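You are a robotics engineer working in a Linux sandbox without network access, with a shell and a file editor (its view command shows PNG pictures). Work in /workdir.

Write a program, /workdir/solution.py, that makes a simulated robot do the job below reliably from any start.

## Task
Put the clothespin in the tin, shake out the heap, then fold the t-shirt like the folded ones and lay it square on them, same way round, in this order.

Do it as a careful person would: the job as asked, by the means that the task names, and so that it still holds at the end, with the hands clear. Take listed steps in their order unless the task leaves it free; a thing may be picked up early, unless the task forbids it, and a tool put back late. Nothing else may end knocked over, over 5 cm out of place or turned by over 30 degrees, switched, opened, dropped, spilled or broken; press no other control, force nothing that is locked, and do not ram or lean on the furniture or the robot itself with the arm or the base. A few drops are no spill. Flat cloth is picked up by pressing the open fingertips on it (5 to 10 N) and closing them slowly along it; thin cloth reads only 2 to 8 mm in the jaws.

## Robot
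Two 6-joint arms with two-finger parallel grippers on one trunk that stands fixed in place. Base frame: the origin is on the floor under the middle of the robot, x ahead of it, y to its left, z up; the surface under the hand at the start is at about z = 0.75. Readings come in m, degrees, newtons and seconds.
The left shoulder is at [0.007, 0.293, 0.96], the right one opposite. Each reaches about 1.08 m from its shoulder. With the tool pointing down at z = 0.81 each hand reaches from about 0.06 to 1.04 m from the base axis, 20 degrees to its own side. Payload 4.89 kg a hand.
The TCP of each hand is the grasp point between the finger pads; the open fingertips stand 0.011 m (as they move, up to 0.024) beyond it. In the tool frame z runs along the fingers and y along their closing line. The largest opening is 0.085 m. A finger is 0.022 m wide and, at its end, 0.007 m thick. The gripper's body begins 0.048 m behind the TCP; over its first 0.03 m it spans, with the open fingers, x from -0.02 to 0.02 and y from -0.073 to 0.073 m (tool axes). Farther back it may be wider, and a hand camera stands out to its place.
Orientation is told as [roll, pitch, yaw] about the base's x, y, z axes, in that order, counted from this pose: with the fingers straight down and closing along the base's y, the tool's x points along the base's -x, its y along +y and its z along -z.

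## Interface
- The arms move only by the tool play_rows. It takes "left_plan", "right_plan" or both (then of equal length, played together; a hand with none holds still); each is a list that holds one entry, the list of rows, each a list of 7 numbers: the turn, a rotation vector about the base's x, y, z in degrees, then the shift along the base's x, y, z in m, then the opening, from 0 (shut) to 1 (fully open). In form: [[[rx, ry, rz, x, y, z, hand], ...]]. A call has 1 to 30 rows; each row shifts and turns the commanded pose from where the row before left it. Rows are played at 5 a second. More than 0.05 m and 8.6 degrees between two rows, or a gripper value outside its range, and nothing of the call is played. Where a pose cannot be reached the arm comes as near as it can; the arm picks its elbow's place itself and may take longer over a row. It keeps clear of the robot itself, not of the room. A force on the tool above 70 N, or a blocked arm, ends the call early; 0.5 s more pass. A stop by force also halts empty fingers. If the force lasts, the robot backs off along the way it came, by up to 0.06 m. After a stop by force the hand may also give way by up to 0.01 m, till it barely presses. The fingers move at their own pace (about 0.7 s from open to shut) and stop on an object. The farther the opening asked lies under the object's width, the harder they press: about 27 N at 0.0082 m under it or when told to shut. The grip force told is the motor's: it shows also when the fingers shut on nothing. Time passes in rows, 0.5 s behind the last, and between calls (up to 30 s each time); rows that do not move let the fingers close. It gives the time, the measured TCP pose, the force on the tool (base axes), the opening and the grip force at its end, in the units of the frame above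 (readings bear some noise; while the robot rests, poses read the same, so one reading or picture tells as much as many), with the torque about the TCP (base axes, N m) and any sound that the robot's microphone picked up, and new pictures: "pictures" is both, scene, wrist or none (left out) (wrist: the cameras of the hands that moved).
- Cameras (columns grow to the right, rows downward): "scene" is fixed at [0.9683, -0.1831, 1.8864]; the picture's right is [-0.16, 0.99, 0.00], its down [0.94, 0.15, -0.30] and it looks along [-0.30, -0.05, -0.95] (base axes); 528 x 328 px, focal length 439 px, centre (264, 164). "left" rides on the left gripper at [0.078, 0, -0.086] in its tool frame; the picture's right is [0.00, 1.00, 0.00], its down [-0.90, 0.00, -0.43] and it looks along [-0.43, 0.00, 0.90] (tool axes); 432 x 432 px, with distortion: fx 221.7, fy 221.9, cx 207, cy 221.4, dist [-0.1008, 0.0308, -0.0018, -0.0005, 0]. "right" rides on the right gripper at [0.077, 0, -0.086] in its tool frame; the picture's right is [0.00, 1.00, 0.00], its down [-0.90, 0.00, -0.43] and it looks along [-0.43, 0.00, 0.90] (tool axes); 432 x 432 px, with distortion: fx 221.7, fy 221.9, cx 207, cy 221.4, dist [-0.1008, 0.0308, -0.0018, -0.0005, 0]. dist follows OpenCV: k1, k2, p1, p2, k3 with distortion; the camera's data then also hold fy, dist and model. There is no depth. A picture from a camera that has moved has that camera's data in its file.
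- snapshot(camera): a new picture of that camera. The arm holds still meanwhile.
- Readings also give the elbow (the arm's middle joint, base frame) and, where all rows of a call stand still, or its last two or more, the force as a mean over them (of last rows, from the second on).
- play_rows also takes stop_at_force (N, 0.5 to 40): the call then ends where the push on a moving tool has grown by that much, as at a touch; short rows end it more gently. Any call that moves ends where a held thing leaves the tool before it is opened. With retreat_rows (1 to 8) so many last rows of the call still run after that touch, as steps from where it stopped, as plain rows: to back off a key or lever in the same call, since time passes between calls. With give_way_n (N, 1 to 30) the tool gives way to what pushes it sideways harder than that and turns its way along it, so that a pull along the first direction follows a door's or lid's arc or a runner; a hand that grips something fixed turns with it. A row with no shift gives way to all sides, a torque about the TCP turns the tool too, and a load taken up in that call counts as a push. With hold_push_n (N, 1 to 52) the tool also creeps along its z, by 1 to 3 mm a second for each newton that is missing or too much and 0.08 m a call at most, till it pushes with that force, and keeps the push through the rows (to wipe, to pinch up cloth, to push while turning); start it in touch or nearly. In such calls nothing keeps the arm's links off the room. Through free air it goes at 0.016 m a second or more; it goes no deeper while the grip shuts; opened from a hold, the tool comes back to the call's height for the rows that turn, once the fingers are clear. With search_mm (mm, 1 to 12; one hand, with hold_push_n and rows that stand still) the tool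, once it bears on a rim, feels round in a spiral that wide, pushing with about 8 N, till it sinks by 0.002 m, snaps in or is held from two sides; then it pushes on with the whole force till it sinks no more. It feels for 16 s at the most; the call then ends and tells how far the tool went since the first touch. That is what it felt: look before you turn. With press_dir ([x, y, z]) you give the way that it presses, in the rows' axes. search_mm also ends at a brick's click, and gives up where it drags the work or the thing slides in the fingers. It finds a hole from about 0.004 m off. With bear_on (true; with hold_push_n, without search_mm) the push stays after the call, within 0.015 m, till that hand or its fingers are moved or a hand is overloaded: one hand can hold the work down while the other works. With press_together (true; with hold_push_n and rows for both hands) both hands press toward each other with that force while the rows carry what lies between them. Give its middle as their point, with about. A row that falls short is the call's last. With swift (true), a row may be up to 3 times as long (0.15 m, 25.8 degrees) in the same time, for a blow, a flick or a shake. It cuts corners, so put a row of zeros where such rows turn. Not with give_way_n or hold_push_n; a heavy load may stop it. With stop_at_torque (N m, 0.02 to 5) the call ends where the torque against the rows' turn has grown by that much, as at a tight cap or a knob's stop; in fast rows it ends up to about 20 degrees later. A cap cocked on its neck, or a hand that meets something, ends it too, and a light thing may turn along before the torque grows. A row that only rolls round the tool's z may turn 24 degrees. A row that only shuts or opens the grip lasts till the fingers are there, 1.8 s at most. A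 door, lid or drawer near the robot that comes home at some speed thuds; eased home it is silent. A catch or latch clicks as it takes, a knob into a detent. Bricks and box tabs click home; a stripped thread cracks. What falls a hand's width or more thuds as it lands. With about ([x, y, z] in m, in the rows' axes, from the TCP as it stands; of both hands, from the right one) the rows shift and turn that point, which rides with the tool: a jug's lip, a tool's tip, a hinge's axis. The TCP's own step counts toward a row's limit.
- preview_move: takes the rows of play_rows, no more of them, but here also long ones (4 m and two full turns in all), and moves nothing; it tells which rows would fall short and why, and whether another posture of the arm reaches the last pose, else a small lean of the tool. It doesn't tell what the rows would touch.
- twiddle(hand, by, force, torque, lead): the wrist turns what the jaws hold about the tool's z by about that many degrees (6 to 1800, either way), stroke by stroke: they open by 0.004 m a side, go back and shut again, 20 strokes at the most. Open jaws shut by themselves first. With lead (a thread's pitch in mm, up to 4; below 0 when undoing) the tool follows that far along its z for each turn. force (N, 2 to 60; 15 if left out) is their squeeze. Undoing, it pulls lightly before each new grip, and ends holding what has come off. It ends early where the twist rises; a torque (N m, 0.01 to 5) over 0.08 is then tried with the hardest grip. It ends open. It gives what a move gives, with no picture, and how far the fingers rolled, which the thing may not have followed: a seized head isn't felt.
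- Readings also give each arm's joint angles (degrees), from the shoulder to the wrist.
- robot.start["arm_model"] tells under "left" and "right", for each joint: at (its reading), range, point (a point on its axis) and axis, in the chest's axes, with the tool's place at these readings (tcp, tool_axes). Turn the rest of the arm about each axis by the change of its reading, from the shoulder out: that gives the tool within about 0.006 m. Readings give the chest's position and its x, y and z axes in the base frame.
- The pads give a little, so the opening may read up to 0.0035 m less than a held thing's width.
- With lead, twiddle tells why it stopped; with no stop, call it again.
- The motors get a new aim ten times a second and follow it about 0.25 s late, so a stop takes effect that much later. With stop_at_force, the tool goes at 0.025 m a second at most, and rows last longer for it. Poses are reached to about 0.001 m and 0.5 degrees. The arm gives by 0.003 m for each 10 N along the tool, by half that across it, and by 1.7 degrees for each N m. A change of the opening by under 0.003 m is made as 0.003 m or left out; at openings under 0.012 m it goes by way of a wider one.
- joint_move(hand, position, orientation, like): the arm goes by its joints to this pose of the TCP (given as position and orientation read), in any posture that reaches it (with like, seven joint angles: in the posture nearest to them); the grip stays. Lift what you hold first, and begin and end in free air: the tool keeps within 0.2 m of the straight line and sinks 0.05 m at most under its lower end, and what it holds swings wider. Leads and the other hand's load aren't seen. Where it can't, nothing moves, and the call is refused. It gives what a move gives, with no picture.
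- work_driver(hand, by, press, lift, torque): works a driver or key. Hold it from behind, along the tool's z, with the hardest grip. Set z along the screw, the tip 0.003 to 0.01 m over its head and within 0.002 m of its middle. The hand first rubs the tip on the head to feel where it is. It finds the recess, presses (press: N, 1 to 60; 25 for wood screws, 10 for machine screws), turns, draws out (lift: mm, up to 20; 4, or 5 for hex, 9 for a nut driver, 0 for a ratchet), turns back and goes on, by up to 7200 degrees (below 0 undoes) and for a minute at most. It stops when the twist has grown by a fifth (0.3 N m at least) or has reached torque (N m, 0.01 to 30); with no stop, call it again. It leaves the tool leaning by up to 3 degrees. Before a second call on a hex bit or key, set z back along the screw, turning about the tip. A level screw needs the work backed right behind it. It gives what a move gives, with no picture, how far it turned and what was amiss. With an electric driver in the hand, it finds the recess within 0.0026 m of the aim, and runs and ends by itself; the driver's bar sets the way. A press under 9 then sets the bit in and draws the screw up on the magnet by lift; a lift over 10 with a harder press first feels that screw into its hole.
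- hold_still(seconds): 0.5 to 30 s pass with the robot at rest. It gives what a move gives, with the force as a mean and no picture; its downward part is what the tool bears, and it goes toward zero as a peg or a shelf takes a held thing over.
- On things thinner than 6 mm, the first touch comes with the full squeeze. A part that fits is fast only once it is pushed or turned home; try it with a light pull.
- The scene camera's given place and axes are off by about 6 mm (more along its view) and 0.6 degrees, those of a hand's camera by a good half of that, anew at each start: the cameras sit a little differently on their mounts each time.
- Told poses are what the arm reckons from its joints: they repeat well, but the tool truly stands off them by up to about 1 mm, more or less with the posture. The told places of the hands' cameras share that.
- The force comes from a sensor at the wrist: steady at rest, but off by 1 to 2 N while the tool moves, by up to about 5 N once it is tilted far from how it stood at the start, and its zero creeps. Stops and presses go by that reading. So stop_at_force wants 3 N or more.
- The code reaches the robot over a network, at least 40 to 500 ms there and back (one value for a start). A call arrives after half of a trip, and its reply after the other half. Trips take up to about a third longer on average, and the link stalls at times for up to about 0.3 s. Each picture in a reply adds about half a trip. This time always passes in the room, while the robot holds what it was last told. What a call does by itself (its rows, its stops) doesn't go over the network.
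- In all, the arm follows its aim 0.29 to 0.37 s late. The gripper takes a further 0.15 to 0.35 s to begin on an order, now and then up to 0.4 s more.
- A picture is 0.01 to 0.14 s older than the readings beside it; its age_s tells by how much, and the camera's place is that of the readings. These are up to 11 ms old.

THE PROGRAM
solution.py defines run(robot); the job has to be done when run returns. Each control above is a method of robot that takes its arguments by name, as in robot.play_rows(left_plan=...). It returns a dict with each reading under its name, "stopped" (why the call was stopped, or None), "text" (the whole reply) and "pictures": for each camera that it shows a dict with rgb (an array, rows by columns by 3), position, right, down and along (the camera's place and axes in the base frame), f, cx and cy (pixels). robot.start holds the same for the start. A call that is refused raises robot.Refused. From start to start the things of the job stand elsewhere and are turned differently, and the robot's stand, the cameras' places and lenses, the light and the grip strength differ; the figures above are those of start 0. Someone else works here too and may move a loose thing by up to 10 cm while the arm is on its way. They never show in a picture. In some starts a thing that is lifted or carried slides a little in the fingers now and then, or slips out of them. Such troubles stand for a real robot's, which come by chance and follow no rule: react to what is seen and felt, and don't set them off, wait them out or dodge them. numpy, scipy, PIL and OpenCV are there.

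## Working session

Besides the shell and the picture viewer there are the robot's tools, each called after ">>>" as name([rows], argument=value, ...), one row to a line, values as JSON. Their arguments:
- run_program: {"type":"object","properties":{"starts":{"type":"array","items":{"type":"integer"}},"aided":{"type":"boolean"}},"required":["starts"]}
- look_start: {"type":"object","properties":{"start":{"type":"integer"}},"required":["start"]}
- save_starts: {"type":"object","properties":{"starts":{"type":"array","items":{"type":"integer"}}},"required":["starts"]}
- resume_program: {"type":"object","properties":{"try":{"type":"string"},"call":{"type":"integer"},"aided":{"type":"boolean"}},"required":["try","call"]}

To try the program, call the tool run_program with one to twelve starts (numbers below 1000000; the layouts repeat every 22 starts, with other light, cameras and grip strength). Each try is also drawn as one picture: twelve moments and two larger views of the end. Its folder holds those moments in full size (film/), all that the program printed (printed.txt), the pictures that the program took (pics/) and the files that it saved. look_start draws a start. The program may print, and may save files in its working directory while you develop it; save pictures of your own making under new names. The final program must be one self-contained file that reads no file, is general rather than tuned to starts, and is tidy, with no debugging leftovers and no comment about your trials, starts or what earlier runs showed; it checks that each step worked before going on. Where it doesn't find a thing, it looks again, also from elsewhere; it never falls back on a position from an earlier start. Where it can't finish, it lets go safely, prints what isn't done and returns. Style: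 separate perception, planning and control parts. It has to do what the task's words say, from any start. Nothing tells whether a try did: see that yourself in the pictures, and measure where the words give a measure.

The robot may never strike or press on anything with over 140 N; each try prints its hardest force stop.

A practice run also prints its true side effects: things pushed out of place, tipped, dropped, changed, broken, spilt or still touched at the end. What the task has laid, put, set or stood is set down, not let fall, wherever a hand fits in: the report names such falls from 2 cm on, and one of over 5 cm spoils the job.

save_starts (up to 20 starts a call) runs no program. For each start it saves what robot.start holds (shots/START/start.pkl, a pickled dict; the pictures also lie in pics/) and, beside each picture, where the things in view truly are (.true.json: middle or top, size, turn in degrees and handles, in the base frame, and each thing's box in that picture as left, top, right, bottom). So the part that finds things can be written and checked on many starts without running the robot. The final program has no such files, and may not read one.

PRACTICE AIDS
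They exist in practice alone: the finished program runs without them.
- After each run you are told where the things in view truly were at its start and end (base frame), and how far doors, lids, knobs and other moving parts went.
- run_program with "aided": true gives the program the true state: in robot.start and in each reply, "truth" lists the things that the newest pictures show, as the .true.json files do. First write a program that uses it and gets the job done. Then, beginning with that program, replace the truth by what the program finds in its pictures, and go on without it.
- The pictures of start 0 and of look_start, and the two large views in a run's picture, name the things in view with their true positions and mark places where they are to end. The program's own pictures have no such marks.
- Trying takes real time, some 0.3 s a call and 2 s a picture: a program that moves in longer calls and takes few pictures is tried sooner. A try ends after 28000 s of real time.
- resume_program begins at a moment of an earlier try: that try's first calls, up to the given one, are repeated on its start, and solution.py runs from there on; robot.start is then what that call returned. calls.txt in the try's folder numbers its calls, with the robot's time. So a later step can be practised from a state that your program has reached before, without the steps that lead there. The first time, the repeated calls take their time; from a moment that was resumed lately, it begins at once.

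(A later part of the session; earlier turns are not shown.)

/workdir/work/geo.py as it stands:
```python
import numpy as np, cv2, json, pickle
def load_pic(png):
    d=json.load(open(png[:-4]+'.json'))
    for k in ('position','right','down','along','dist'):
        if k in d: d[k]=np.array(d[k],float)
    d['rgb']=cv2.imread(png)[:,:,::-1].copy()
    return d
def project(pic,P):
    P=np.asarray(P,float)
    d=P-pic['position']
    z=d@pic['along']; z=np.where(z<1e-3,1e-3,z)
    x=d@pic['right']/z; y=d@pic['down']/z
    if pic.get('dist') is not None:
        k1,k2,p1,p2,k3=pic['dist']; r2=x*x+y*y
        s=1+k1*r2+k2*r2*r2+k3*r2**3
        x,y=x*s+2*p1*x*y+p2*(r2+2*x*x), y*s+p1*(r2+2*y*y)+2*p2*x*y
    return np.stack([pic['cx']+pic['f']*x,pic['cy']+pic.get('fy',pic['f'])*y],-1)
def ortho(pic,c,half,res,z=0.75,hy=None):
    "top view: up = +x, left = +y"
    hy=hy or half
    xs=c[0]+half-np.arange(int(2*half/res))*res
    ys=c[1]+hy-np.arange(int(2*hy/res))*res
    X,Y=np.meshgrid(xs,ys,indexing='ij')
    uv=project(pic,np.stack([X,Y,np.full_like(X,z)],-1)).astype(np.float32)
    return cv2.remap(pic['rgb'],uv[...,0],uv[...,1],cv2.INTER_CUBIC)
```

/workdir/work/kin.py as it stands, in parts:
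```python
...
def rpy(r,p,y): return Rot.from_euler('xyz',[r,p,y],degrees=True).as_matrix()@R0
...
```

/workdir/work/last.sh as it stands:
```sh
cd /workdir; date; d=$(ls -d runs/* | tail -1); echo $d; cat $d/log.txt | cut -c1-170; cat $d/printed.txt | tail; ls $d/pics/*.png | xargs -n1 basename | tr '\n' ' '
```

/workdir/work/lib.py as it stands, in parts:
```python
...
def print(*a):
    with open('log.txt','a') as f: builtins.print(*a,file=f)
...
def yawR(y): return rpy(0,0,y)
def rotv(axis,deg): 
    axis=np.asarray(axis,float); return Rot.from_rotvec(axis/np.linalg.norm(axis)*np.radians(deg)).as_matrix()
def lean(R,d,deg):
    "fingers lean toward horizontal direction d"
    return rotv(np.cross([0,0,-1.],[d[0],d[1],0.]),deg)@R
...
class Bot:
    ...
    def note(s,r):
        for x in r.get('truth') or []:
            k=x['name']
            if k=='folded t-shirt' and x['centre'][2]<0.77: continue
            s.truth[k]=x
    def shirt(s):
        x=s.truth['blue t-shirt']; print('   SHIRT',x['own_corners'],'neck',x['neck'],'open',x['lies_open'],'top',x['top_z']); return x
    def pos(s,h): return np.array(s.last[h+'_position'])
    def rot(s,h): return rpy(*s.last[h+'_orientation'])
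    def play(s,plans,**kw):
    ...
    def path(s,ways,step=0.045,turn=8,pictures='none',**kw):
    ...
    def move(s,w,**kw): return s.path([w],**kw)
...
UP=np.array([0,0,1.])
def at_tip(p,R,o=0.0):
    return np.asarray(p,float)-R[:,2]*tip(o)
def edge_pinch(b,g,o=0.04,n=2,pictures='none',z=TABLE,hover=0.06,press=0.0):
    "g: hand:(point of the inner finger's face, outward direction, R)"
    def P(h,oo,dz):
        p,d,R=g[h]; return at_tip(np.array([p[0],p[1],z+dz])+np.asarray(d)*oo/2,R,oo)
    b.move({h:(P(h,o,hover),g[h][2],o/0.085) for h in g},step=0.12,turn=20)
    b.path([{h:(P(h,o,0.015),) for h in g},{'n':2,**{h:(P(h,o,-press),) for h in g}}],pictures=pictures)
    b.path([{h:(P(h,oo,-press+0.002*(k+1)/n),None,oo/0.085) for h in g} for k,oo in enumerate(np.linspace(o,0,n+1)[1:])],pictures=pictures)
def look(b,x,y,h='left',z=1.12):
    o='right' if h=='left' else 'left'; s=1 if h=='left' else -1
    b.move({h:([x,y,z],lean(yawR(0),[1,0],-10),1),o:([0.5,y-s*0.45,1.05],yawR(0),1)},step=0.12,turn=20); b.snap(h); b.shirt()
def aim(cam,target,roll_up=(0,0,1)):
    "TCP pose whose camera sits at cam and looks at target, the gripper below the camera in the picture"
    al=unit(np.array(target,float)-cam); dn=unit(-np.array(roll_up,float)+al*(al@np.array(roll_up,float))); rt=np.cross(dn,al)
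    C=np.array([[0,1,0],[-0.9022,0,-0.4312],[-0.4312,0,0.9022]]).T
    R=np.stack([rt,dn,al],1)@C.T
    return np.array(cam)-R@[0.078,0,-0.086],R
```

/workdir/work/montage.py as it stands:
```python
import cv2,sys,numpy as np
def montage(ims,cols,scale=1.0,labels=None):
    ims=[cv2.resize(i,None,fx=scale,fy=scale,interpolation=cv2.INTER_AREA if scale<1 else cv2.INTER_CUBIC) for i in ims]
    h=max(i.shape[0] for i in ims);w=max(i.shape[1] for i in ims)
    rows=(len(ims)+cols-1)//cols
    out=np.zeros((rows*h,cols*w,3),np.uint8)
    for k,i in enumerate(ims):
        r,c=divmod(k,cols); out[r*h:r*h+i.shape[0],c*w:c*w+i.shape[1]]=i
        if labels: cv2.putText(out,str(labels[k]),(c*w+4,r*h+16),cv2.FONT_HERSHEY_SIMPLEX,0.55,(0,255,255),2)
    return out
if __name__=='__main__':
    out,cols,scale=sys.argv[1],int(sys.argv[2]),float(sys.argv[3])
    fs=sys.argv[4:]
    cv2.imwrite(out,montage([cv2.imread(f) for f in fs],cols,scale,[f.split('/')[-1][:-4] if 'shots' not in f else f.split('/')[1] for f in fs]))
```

View /workdir/work/o.png

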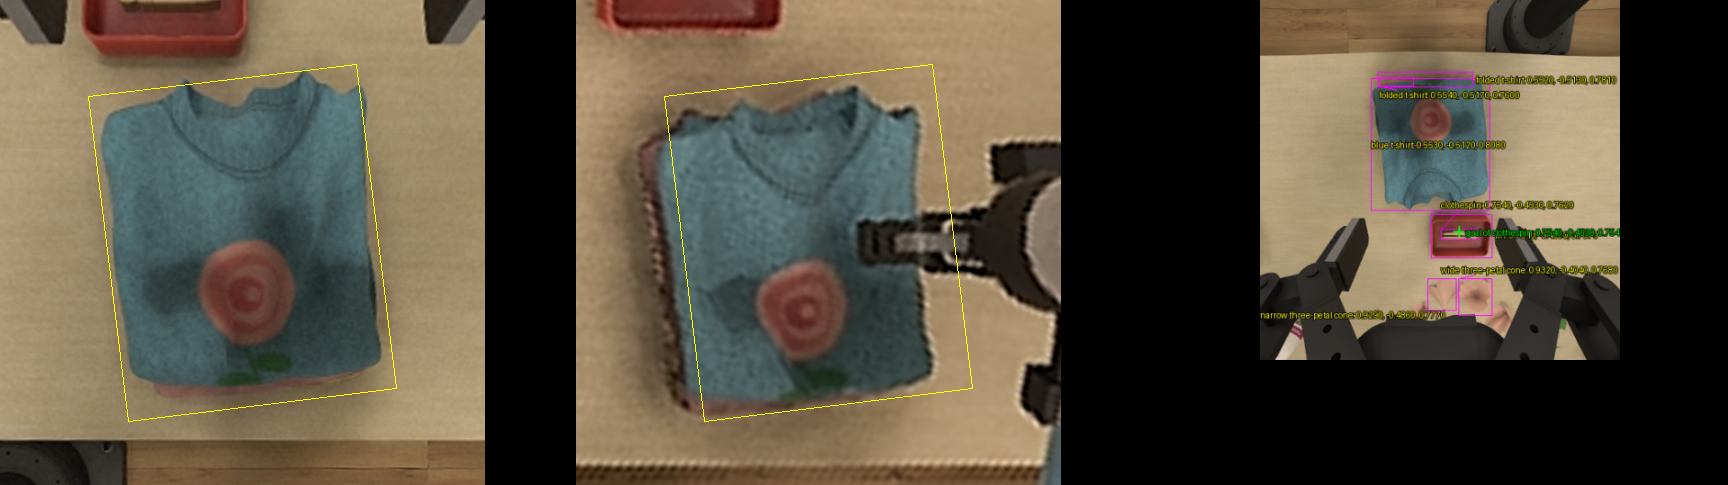

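```bash
cd /workdir; cat > work/layouts.py <<'E'
import json,numpy as np
def truth(s):
    th={}
    for st in (s,s+22,s+44):
      for c in ['left','right','scene']:
        try: t=json.load(open(f'/workdir/shots/{st}/pics/000_{c}.true.json'))['things']
        except FileNotFoundError: continue
        for x in t:
            k=x['name']
            if k=='folded t-shirt' and x['centre'][2]<0.77: k='low'
            th.setdefault(k,x)
    return th
def edges(th):
    if 'sponge' in th: c=th['sponge']['centre']; return c[0]-0.33,c[1]+0.055
    c=th['blue t-shirt']['centre']; return round((c[0]-0.125-0.04)/0.05)*0.05+0.04, round((c[1]+0.13)/0.05)*0.05+0.005
E
cat > work/t2.py <<'E'
import sys; sys.path.insert(0,'work')
from layouts import *
B={'l':np.array([.06,.42]),'r':np.array([.06,-.42])}
outline=np.array([[0,.16],[0,-.16],[.12,.16],[.12,-.16],[.25,.2],[.25,-.2],[.31,.225],[.31,-.225],[.38,.14],[.38,-.14],[.42,.06],[.42,-.06],[.46,.1],[.46,-.1]])
for s in range(22):
    th=truth(s); xe,ye=edges(th); p=th['folded t-shirt']['centre']; t=th['peg tin']['top']
    obs=[(p[0]-.115,p[0]+.115,p[1]-.1,p[1]+.1),(t[0]-.045,t[0]+.045,t[1]-.065,t[1]+.065),(xe+.32,xe+.56,ye-.24,ye),(xe+.28,xe+.38,ye-.1,ye),(xe+.52,xe+.7,ye-.36,ye),(xe+.5,xe+.7,ye-1.1,ye-.71)]
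    X,Y=np.meshgrid(np.arange(xe,xe+.6,.01),np.arange(ye-.8,ye,.01)); O=np.stack([X.ravel(),Y.ravel()],1)
    res=[]
    for a in range(-180,180,30):
        u=np.array([np.cos(np.radians(a)),np.sin(np.radians(a))]); v=np.array([-u[1],u[0]])
        P=lambda a,b:O+a*u+b*v
        ok=np.ones(len(O),bool)
        for k,(a_,b_) in enumerate(outline):
            q=P(a_,b_); m=0.025 if k<2 else 0.0
            ok&=(q[:,0]>xe+m)&(q[:,1]<ye-m)
            for o in obs: ok&=~((q[:,0]>o[0]-.02)&(q[:,0]<o[1]+.02)&(q[:,1]>o[2]-.02)&(q[:,1]<o[3]+.02))
        D=lambda h,pts:np.max([np.linalg.norm(P(*q)-B[h],axis=1) for q in pts],0)
        def two(A,C): return np.minimum(np.maximum(D('l',A),D('r',C)),np.maximum(D('r',A),D('l',C)))
        lay=np.maximum(D('l',[(.02,.148),(.44,.148)]),D('r',[(.02,-.148),(.44,-.148)]))
        layf=two([(.02,.148),(.44,.148)],[(.02,-.148),(.44,-.148)])
        s1=two([(.035,.15),(.035,.04)],[(.3,.2),(.3,0)]); s2=two([(.035,-.15),(.035,-.04)],[(.3,-.2),(.3,0)])
        cr=two([(.02,.065),(.31,.065)],[(.02,-.065),(.31,-.065)])
        m=np.max([layf,s1,s2,cr,D('r',[(.17,0)])],0); m[~ok]=9
        m2=np.maximum(m,lay)
        res.append('%3d/%3d'%(min(m.min()*100,999),min(m2.min()*100,999)))
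    print('%2d xe %.2f ye %.2f'%(s,xe,ye),' '.join(res))
print(' '*18,' '.join('%7d'%a for a in range(-180,180,30)))
E
python3 work/t2.py
```

```text
 0 xe 0.54 ye 0.31 103/115 113/118 103/105  99/119 142/154 117/117 105/105 107/107 117/117 106/106 109/109 112/115
 1 xe 0.49 ye 0.11 111/124 127/128 108/118 114/130 147/159 123/123 111/111 119/119 126/126 117/117 121/121 120/126
 2 xe 0.49 ye 0.40  94/105 103/109  96/ 96  96/108 139/146 108/108  96/ 96 104/104 107/107  96/ 96  98/ 98 103/105Traceback (most recent call last):
  File "/workdir/work/t2.py", line 6, in <module>
    th=truth(s); xe,ye=edges(th); p=th['folded t-shirt']['centre']; t=th['peg tin']['top']
                                    ~~^^^^^^^^^^^^^^^^^^
KeyError: 'folded t-shirt'
```

>>> save_starts(starts=[40,41,42,43,44,45,46,47,48,49,50,51,52,53,54,55,56,57,58,59])

```text
shots/40: start.pkl, pics/000_scene.true.json, pics/000_right.true.json, pics/000_left.true.json
shots/41: start.pkl, pics/000_scene.true.json, pics/000_right.true.json, pics/000_left.true.json
shots/42: start.pkl, pics/000_scene.true.json, pics/000_right.true.json, pics/000_left.true.json
shots/43: start.pkl, pics/000_scene.true.json, pics/000_right.true.json, pics/000_left.true.json
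shots/44: start.pkl, pics/000_scene.true.json, pics/000_right.true.json, pics/000_left.true.json
shots/45: start.pkl, pics/000_scene.true.json, pics/000_right.true.json, pics/000_left.true.json
shots/46: start.pkl, pics/000_scene.true.json, pics/000_right.true.json, pics/000_left.true.json
shots/47: start.pkl, pics/000_scene.true.json, pics/000_right.true.json, pics/000_left.true.json
shots/48: start.pkl, pics/000_scene.true.json, pics/000_right.true.json, pics/000_left.true.json
shots/49: start.pkl, pics/000_scene.true.json, pics/000_right.true.json, pics/000_left.true.json
shots/50: start.pkl, pics/000_scene.true.json, pics/000_right.true.json, pics/000_left.true.json
shots/51: start.pkl, pics/000_scene.true.json, pics/000_right.true.json, pics/000_left.true.json
shots/52: start.pkl, pics/000_scene.true.json, pics/000_right.true.json, pics/000_left.true.json
shots/53: start.pkl, pics/000_scene.true.json, pics/000_right.true.json, pics/000_left.true.json
shots/54: start.pkl, pics/000_scene.true.json, pics/000_right.true.json, pics/000_left.true.json
shots/55: start.pkl, pics/000_scene.true.json, pics/000_right.true.json, pics/000_left.true.json
shots/56: start.pkl, pics/000_scene.true.json, pics/000_right.true.json, pics/000_left.true.json
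shots/57: start.pkl, pics/000_scene.true.json, pics/000_right.true.json, pics/000_left.true.json
shots/58: start.pkl, pics/000_scene.true.json, pics/000_right.true.json, pics/000_left.true.json
shots/59: start.pkl, pics/000_scene.true.json, pics/000_right.true.json, pics/000_left.true.json
```

```bash
cd /workdir; python3 - <<'E'
import sys; sys.path.insert(0,'work')
from layouts import *
for s in range(22):
    th=truth(s); print(s,'sponge' in th,'folded t-shirt' in th, np.round(edges(th),3), np.round(np.array(th['blue t-shirt']['centre'][:2])-edges(th),3), end=' | ')
E
python3 - <<'E'
s=open('/workdir/work/layouts.py').read()
s=s.replace("    return th\n","    if s==3: th.setdefault('folded t-shirt',dict(centre=[0.35,-0.34,0.78],yaw=-88))\n    th['s']=s\n    return th\n")
s=s.replace("    if 'sponge' in th:","    if th['s']==0: return 0.54,0.255\n    if th['s']==1: return 0.54,0.055\n    if 'sponge' in th:")
open('/workdir/work/layouts.py','w').write(s)
E
echo; python3 work/t2.py
```

```text
0 True True [0.54  0.255] [ 0.113 -0.104] | 1 True True [0.49  0.105] [ 0.154 -0.171] | 2 True True [0.49  0.405] [ 0.152 -0.094] | 3 True True [0.19  0.505] [ 0.129 -0.173] | 4 True True [0.19  0.705] [ 0.107 -0.103] | 5 True True [0.34  0.555] [ 0.119 -0.156] | 6 True True [0.39  0.305] [ 0.148 -0.097] | 7 True True [0.39  0.405] [ 0.129 -0.158] | 8 True True [0.39  0.405] [ 0.118 -0.16 ] | 9 True True [0.34  0.855] [ 0.139 -0.092] | 10 True True [0.54  0.355] [ 0.129 -0.193] | 11 False True [0.59  0.355] [ 0.123 -0.123] | 12 True True [0.34  0.355] [ 0.117 -0.101] | 13 True True [0.44  0.355] [ 0.152 -0.15 ] | 14 True True [0.29  0.405] [ 0.11  -0.098] | 15 True True [0.44  0.455] [ 0.118 -0.178] | 16 True True [0.49  0.505] [ 0.108 -0.15 ] | 17 True True [0.44  0.455] [ 0.106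 -0.103] | 18 True True [0.49  0.505] [ 0.113 -0.135] | 19 True True [0.39  0.505] [ 0.13  -0.189] | 20 False True [0.29  0.905] [ 0.111 -0.132] | 21 True True [0.39  0.355] [ 0.128 -0.175] | 
 0 xe 0.54 ye 0.26 106/118 117/121 104/109 103/122 142/156 119/119 107/107 110/110 156/156 108/108 112/112 115/118
 1 xe 0.54 ye 0.06 118/131 900/900 115/125 176/193 154/166 130/130 123/123 900/900 141/141 900/900 132/132 127/133
 2 xe 0.49 ye 0.40  94/105 103/109  96/ 96  96/108 139/146 108/108  96/ 96 104/104 107/107  96/ 96  98/ 98 103/105
 3 xe 0.19 ye 0.51  68/ 80  76/ 79  77/ 77  78/ 80 111/115  77/ 77  66/ 66  80/ 80  80/ 80  78/ 78  76/ 80  75/ 79
 4 xe 0.19 ye 0.71  80/ 90  85/ 93  89/ 89  86/ 86  97/ 97  86/ 86  77/ 77  89/ 89 112/124  80/ 94  78/ 94  91/ 91
 5 xe 0.34 ye 0.56  81/ 93  90/ 94  89/ 89  87/ 87 127/128  89/ 89  80/ 80  96/ 96 126/131  87/ 93  85/ 93  87/ 92
 6 xe 0.39 ye 0.30  90/103 104/106  90/ 96  92/108 128/141 103/103  92/ 92  97/ 97 142/142  96/ 96  99/ 99 100/105
 7 xe 0.39 ye 0.40  85/ 97  96/100  89/ 89  86/101 129/137  99/ 99  87/ 87  94/ 94  99/ 99  88/ 88  91/ 91  94/ 97
 8 xe 0.39 ye 0.40  85/ 97  96/100  89/ 89  86/101 129/137  99/ 99  87/ 87  93/ 93 135/135  88/ 88  91/ 91  94/ 97
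 9 xe 0.34 ye 0.86 102/113 109/117 111/111 900/900 144/144 110/110  99/ 99 110/110 133/144 100/115  99/114 115/115
10 xe 0.54 ye 0.35 101/112 110/115 102/102  97/115 143/152 114/114 103/103 107/107 150/150 103/103 105/105 110/112
11 xe 0.59 ye 0.36 106/116 113/119 106/106 900/900 147/157 119/119 900/900 900/900 154/154 900/900 116/116 114/115
12 xe 0.34 ye 0.35  83/ 96  97/ 99  85/ 89  85/101 124/134  97/ 97  85/ 85  90/ 90 135/135  89/ 89  92/ 92  93/ 97
13 xe 0.44 ye 0.35  92/104 103/107  94/ 95  90/108 133/143 105/105  94/ 94  98/ 98 106/106  94/ 94  98/ 98 101/104
14 xe 0.29 ye 0.40  77/ 89  90/ 92  81/ 82  80/ 94 120/127  90/ 90  78/ 78  85/ 85 128/128  82/ 82  85/ 85  86/ 90
15 xe 0.44 ye 0.46  89/100 900/900  93/ 93 139/158 135/140 101/101  92/ 92 900/900 100/101 900/900  98/ 98  96/ 99
16 xe 0.49 ye 0.51  94/104 101/104  97/ 97 900/900 140/143 104/104  94/ 94 108/108 142/143 900/900 102/102  99/104
17 xe 0.44 ye 0.46  89/100  96/101  92/ 92  95/101 135/140 101/101  90/ 90 100/100 100/101  95/ 95  92/ 92  96/ 99
18 xe 0.49 ye 0.51  94/105 900/900  99/ 99 900/900 140/143 104/104  94/ 94 900/900 142/143 900/900 103/103  99/103
19 xe 0.39 ye 0.51  85/ 95  91/ 95  89/ 89  93/ 94 130/133  95/ 95  84/ 84  98/ 98 132/133  93/ 93  92/ 92  91/ 94
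20 xe 0.29 ye 0.91 106/115 110/119 115/115 900/900 143/143 114/114 900/900 111/111 113/117 105/119 101/117 116/116
21 xe 0.39 ye 0.35  88/100 900/900  92/ 92 900/900 128/139 900/900  91/ 91 900/900 102/102 900/900 102/102  97/101
                      -180    -150    -120     -90     -60     -30       0      30      60      90     120     150
```

```bash
cd /workdir; sed -i "/th\['s'\]==[01]/d" work/layouts.py; cat > solution.py <<'E'
import sys; sys.path.insert(0,'/workdir/work')
from lib import *
def run(robot):
    b=Bot(robot); print(time.ctime())
    d=np.array([-1.,0,0])
    Rs={'left':lean(yawR(-90),[0,-1],15),'right':lean(yawR(90),[0,1],15)}
    grips={'left':[0.43,-0.045],'right':[0.43,-0.165]}
    b.move({'left':([0.43,0.05,0.92],Rs['left']),'right':([0.43,-0.25,0.92],Rs['right'])},step=0.12,turn=20)
    edge_pinch(b,{h:(p,d,Rs[h]) for h,p in grips.items()},o=0.04,n=2,z=TABLE+0.003)
    line=0.568; ways=[]
    for a in (30,60,90,120,150,180):
        w={}
        for h,p in grips.items():
            r=abs(p[0]-line); t=np.radians(a)
            q=np.array([line,p[1],TABLE+0.004+0.026*a/180])+d*r*np.cos(t)+UP*0.8*r*np.sin(t)
            Rr=lean(Rs[h],d,25*a/180)
            w[h]=(at_tip(q,Rr),Rr)
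        ways.append(w)
    b.path(ways,step=0.035)
    b.path([{h:(b.pos(h)-d*0.008+UP*0.004,None,0.35) for h in grips}|{'n':3},{h:(b.pos(h)-d*0.03+UP*0.04,) for h in grips},{h:(b.pos(h)+UP*0.08,) for h in grips}])
    look(b,0.66,-0.1,z=1.03)
    R=yawR(-90)
    b.move({'left':([0.45,0.3,1.0],yawR(-90)),'right':([0.55,-0.2,0.95],R)},step=0.12,turn=20)
    edge_pinch(b,{'right':([0.605,-0.103],d,R)},o=0.06,n=2,z=TABLE+0.002,hover=0.08)
    b.path([{'right':([0.62,-0.103,0.83],)},{'right':([0.67,-0.103,0.90],)},{'right':([0.73,-0.103,1.02],)}],step=0.03); b.shirt()
    c=np.array([0.552,-0.513,0]); a=7; u=rotv(UP,a)@[1,0,0]; R=yawR(90+a)
    b.path([{'right':([0.7,-0.3,1.06],yawR(0))},{'right':(c+u*0.14+UP*1.05,R)}],pictures='both')
    W=lambda s,z,t:{'right':(at_tip(c+u*s+UP*z,lean(R,u,t)),lean(R,u,t))}
    b.path([W(0.145,0.995,0),W(0.06,0.935,10),W(-0.03,0.85,20),W(-0.082,0.812,30)],step=0.025,pictures='both')
    b.path([{'right':(b.pos('right')-u*0.01+UP*0.006,None,0.55),'n':3},{'right':(b.pos('right')-u*0.02+UP*0.04,)},{'right':(b.pos('right')+UP*0.12,)}])
    b.move({'right':([0.6,-0.513,1.03],lean(yawR(0),[1,0],-10),1)},step=0.12,turn=20,pictures='both'); b.shirt()
    p,Rl=aim(np.array([0.45,-0.27,0.92]),[0.55,-0.513,0.74])
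    b.path([{'right':([0.55,-0.35,1.05],)},{'right':(p,Rl)}],step=0.12,turn=20,pictures='wrist')
    print(time.ctime())
E
```

```text
(no output)
```

>>> resume_program(try="runs/007_start8", call=41, aided=true)

```text
start 8: the program ran to its end; ended at 148 s after 18 calls; force stops 0; side effects: none; picture: runs/011_start8/film.png
truly, at the start (base frame, m): clothespin middle [0.524, -0.11, 0.758], turned 43.0 degrees; peg tin top [0.754, -0.453, 0.754], turned -90.0 degrees; blue t-shirt middle [0.508, 0.245, 0.782], its own corners (two of the hem, then the upper outer ends) [[0.511, 0.166, 0.751], [0.504, 0.238, 0.751], [0.607, 0.293, 0.751], [0.43, 0.191, 0.751]], the middle of its top edge [0.532, 0.328, 0.755], 21% lying open; sponge middle [0.72, 0.35, 0.766]; tin middle [0.754, -0.453, 0.767], turned -90.0 degrees; pencil middle [0.8, 0.26, 0.754], turned -2.0 degrees; folded t-shirt middle [0.552, -0.513, 0.781], turned -83.0 degrees; rose stem middle [0.83, 0.17, 0.752], turned 0.0 degrees; rose stem middle [0.83, 0.205, 0.752], turned 2.0 degrees; folded t-shirt middle [0.554, -0.517, 0.76], turned -85.0 degrees; wide three-petal cone middle [0.932, -0.404, 0.768], its own corners [[0.897, -0.37, 0.766], [0.904, -0.443, 0.759], [0.923, -0.443, 0.78], [0.958, -0.398, 0.753]], 49% lying open; paper offcut middle [0.851, 0.333, 0.75], its own corners [[0.831, 0.34, 0.75], [0.847, 0.303, 0.75], [0.85, 0.302, 0.75], [0.87, 0.358, 0.75]], 100% lying open
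truly, at the end (base frame, m): clothespin middle [0.754, -0.453, 0.762], turned 90.0 degrees; peg tin top [0.754, -0.453, 0.754], turned -90.0 degrees; blue t-shirt middle [0.581, -0.509, 0.811], its own corners (two of the hem, then the upper outer ends) [[0.626, -0.475, 0.799], [0.639, -0.55, 0.796], [0.606, -0.469, 0.813], [0.668, -0.414, 0.755]], the middle of its top edge [0.676, -0.512, 0.767], 24% lying open; folded t-shirt middle [0.552, -0.513, 0.781], turned -83.0 degrees; folded t-shirt middle [0.554, -0.517, 0.76], turned -85.0 degrees; tin middle [0.754, -0.453, 0.767], turned -90.0 degrees; sponge middle [0.72, 0.35, 0.766]; pencil middle [0.8, 0.26, 0.754], turned -2.0 degrees
```

```bash
bash /workdir/work/last.sh | grep -v '^#'; cd /workdir; d=$(ls -d runs/* | tail -1)/pics; python3 work/montage.py work/m.png 4 0.9 $(ls $d/*left.png | tail -1) $(ls $d/*right.png | tail -3)
```

```text
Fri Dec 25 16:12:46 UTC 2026
runs/011_start8
Fri Dec 25 16:09:12 2026
   SHIRT [[0.752, -0.153, 0.793], [0.698, -0.064, 0.801], [0.695, -0.115, 0.76], [0.719, -0.078, 0.771]] neck [0.799, -0.098, 0.754] open 0.26 top 0.802
   SHIRT [[0.807, -0.159, 0.811], [0.765, -0.062, 0.824], [0.734, -0.121, 0.856], [0.758, -0.115, 0.788]] neck [0.755, -0.082, 0.769] open 0.11 top 1.011
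   SHIRT [[0.626, -0.475, 0.799], [0.639, -0.55, 0.796], [0.606, -0.469, 0.813], [0.668, -0.414, 0.755]] neck [0.676, -0.512, 0.767] open 0.24 top 0.854
      > right hand out of reach, approached as far as the arm can: row 9 (row 9: the arm would meet the robot's body; short by 0.012 m and 7.0 degrees)
Fri Dec 25 16:12:22 2026
061_left.png 071_left.png 078_right.png 078_scene.png 079_right.png 079_scene.png 081_right.png 081_scene.png 082_right.png 
```

View /workdir/work/m.png

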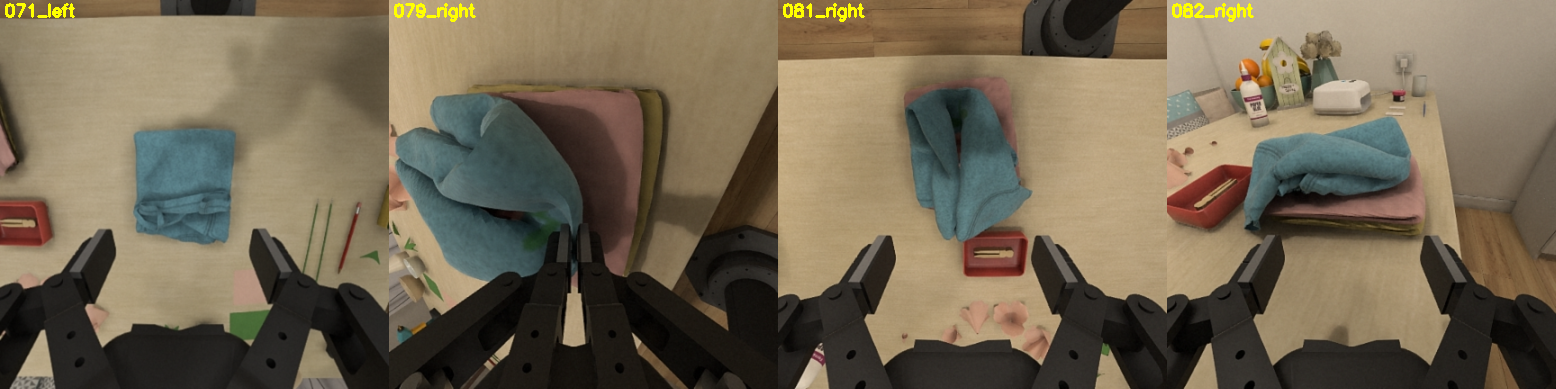

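```bash
cd /workdir; grep '^#' runs/011_start8/log.txt | sed -n '13,24p' | cut -c1-120; python3 - <<'E'
import sys; sys.path.insert(0,'work')
from geo import *; from montage import montage
def crop(f,P,h=45):
    p=load_pic(f); u,v=project(p,P).astype(int); return cv2.resize(p['rgb'][max(v-h,0):v+h,max(u-h,0):u+h,::-1],(390,390),interpolation=cv2.INTER_CUBIC)
r=lambda f:cv2.resize(cv2.imread(f),(390,390))
cv2.imwrite('work/m.png',montage([r('runs/009_start8/pics/083_right.png'),crop('runs/009_start8/pics/083_scene.png',[.69,-.5,.95]),r('runs/011_start8/pics/078_right.png'),crop('runs/011_start8/pics/078_scene.png',[.69,-.5,.95])],4))
E
```

```text
#7 120.4 w2 l 5 [0.66, -0.1005, 1.0297] [0.0, 9.8, 0.3] [0.3, 0.9, -0.3] 0.0853 
#7 120.4 w2 r 5 [0.4993, -0.551, 1.0494] [0.3, -0.3, -0.3] [0.6, -0.4, 0.0] 0.0853 
#9 123.1 w2 l 5 [0.4508, 0.3, 1.0013] [-0.1, 0.0, -90.1] [0.0, 0.6, 0.8] 0.0853 
#9 123.1 w2 r 5 [0.5509, -0.2006, 0.9507] [-0.2, 0.4, -89.9] [0.1, 0.4, 0.1] 0.0853 
#10 125.6 w2 r 2 [0.5747, -0.1023, 0.85] [0.0, -0.2, -89.9] [-0.2, -0.2, 0.4] 0.0601 
#11 127.1 w5 r 4 [0.5753, -0.1023, 0.7725] [0.3, -0.1, -89.9] [0.3, -0.2, 5.5] 0.0605 
#12 128.8 w11 r 2 [0.6057, -0.1032, 0.7782] [-0.1, 0.0, -89.8] [-0.2, 0.3, 6.2] 0.0036 
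#13 131.4 w17 r 10 [0.7291, -0.1028, 1.0175] [-0.3, -0.1, -89.9] [-0.4, -0.2, -0.6] 0.0036 
#14 137.3 w33 r 25 [0.6914, -0.4966, 1.0488] [0.1, 0.0, 96.9] [0.5, 0.3, -0.8] 0.0036 
#15 141.2 w28 r 16 [0.4589, -0.5245, 0.8334] [-29.9, 0.1, 96.9] [0.6, 0.8, 0.5] 0.0036 
#16 143.2 w9 r 6 [0.4583, -0.5241, 0.9534] [-29.8, 0.1, 96.9] [0.4, 0.6, -0.2] 0.0468 
#17 145.3 w2 r 6 [0.6005, -0.5129, 1.0297] [-0.2, 9.9, -0.1] [-0.1, -0.3, -0.2] 0.0848 
```

View /workdir/work/m.png

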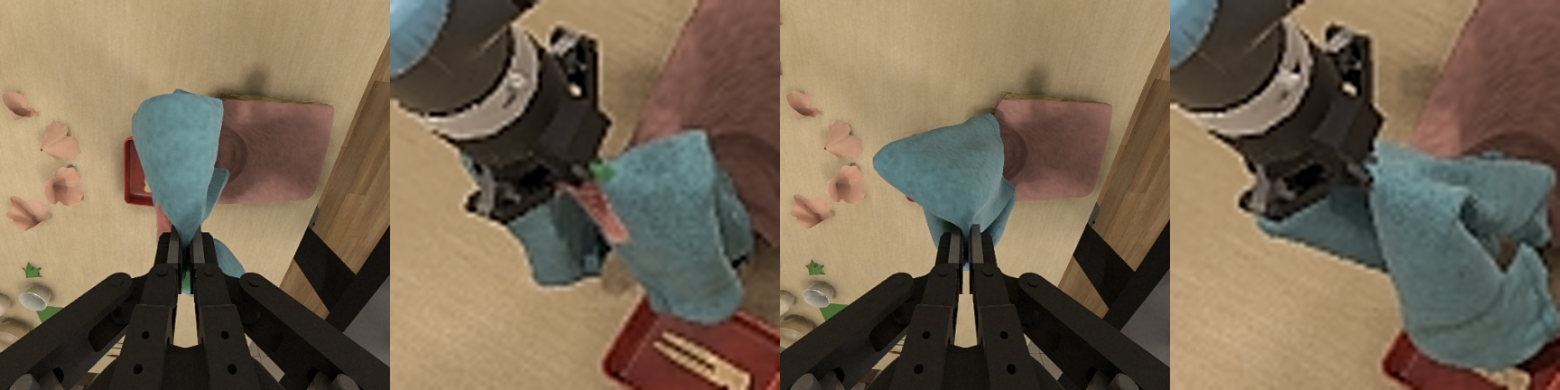

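```bash
cd /workdir
cat > work/t3.py <<'E'
import sys; sys.path.insert(0,'work')
from geo import *; from layouts import *
rows={k:[] for k in 'table floor shirt pile tin peg'.split()}
fs=[]
for s in range(60):
    d=pickle.load(open(f'shots/{s}/start.pkl','rb')); th=truth(s%22); xe,ye=edges(th)
    for c in ('left','right'):
        p=d['pictures'][c]; 
        from kin import rpy
        R=rpy(*d[c+'_orientation']); fs.append([p['f'],p['cx'],p['cy'],p['dist'][0],*((p['position']-d[c+'_position'])@R),(p['along']@R)[0]])
        def col(P,r=2):
            u,v=project(p,P).astype(int)
            if not(5<u<427 and 5<v<250): return None
            return np.log(p['rgb'][v-r:v+r+1,u-r:u+r+1].reshape(-1,3).mean(0))
        t=col([xe+0.04,ye-0.4,0.75],4)
        if t is None: continue
        rows['table'].append(t)
        for k,P in dict(floor=[xe-0.06,ye-0.2,0.75],shirt=np.array(th['blue t-shirt']['centre'])+[0.02,0,0.03],pile=np.array(th['folded t-shirt']['centre'])+[-0.03,0,0.01],tin=th['peg tin']['top'],peg=th['clothespin']['centre']).items():
            q=col(P,1 if k=='peg' else 2)
            if q is not None: rows[k].append(q-t)
fs=np.array(fs); print(fs.min(0).round(3),fs.max(0).round(3))
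for k,v in rows.items():
    v=np.array(v); f=np.stack([v.mean(1),v[:,0]-v[:,1],v[:,2]-v[:,1]],1)
    print(k,len(v),'lum, r-g, b-g',np.percentile(f,[3,50,97],axis=0).T.round(2).tolist())
E
python3 work/t3.py; python3 work/montage.py work/m.png 4 0.8 shots/{3,7,9,20}/pics/000_right.png shots/{1,4,15,10}/pics/000_left.png
```

```text
[ 2.217e+02  2.070e+02  2.214e+02 -1.010e-01  7.500e-02 -2.000e-03
 -8.700e-02 -4.330e-01] [ 2.217e+02  2.070e+02  2.214e+02 -1.010e-01  7.900e-02  2.000e-03
 -8.400e-02 -4.290e-01]
table 91 lum, r-g, b-g [[4.88, 5.15, 5.38], [0.02, 0.1, 0.13], [-0.27, -0.21, -0.12]]
floor 37 lum, r-g, b-g [[-1.63, -0.93, -0.57], [-0.05, 0.15, 0.23], [-0.33, -0.18, 0.13]]
shirt 44 lum, r-g, b-g [[-0.96, -0.4, -0.19], [-0.44, -0.41, -0.36], [0.24, 0.26, 0.29]]
pile 41 lum, r-g, b-g [[-0.32, -0.13, -0.02], [0.16, 0.18, 0.19], [0.12, 0.14, 0.15]]
tin 10 lum, r-g, b-g [[-0.53, -0.45, -0.24], [0.48, 0.62, 0.73], [0.07, 0.11, 0.13]]
peg 67 lum, r-g, b-g [[-0.61, -0.29, 0.03], [0.03, 0.07, 0.11], [-0.23, -0.13, -0.05]]
```

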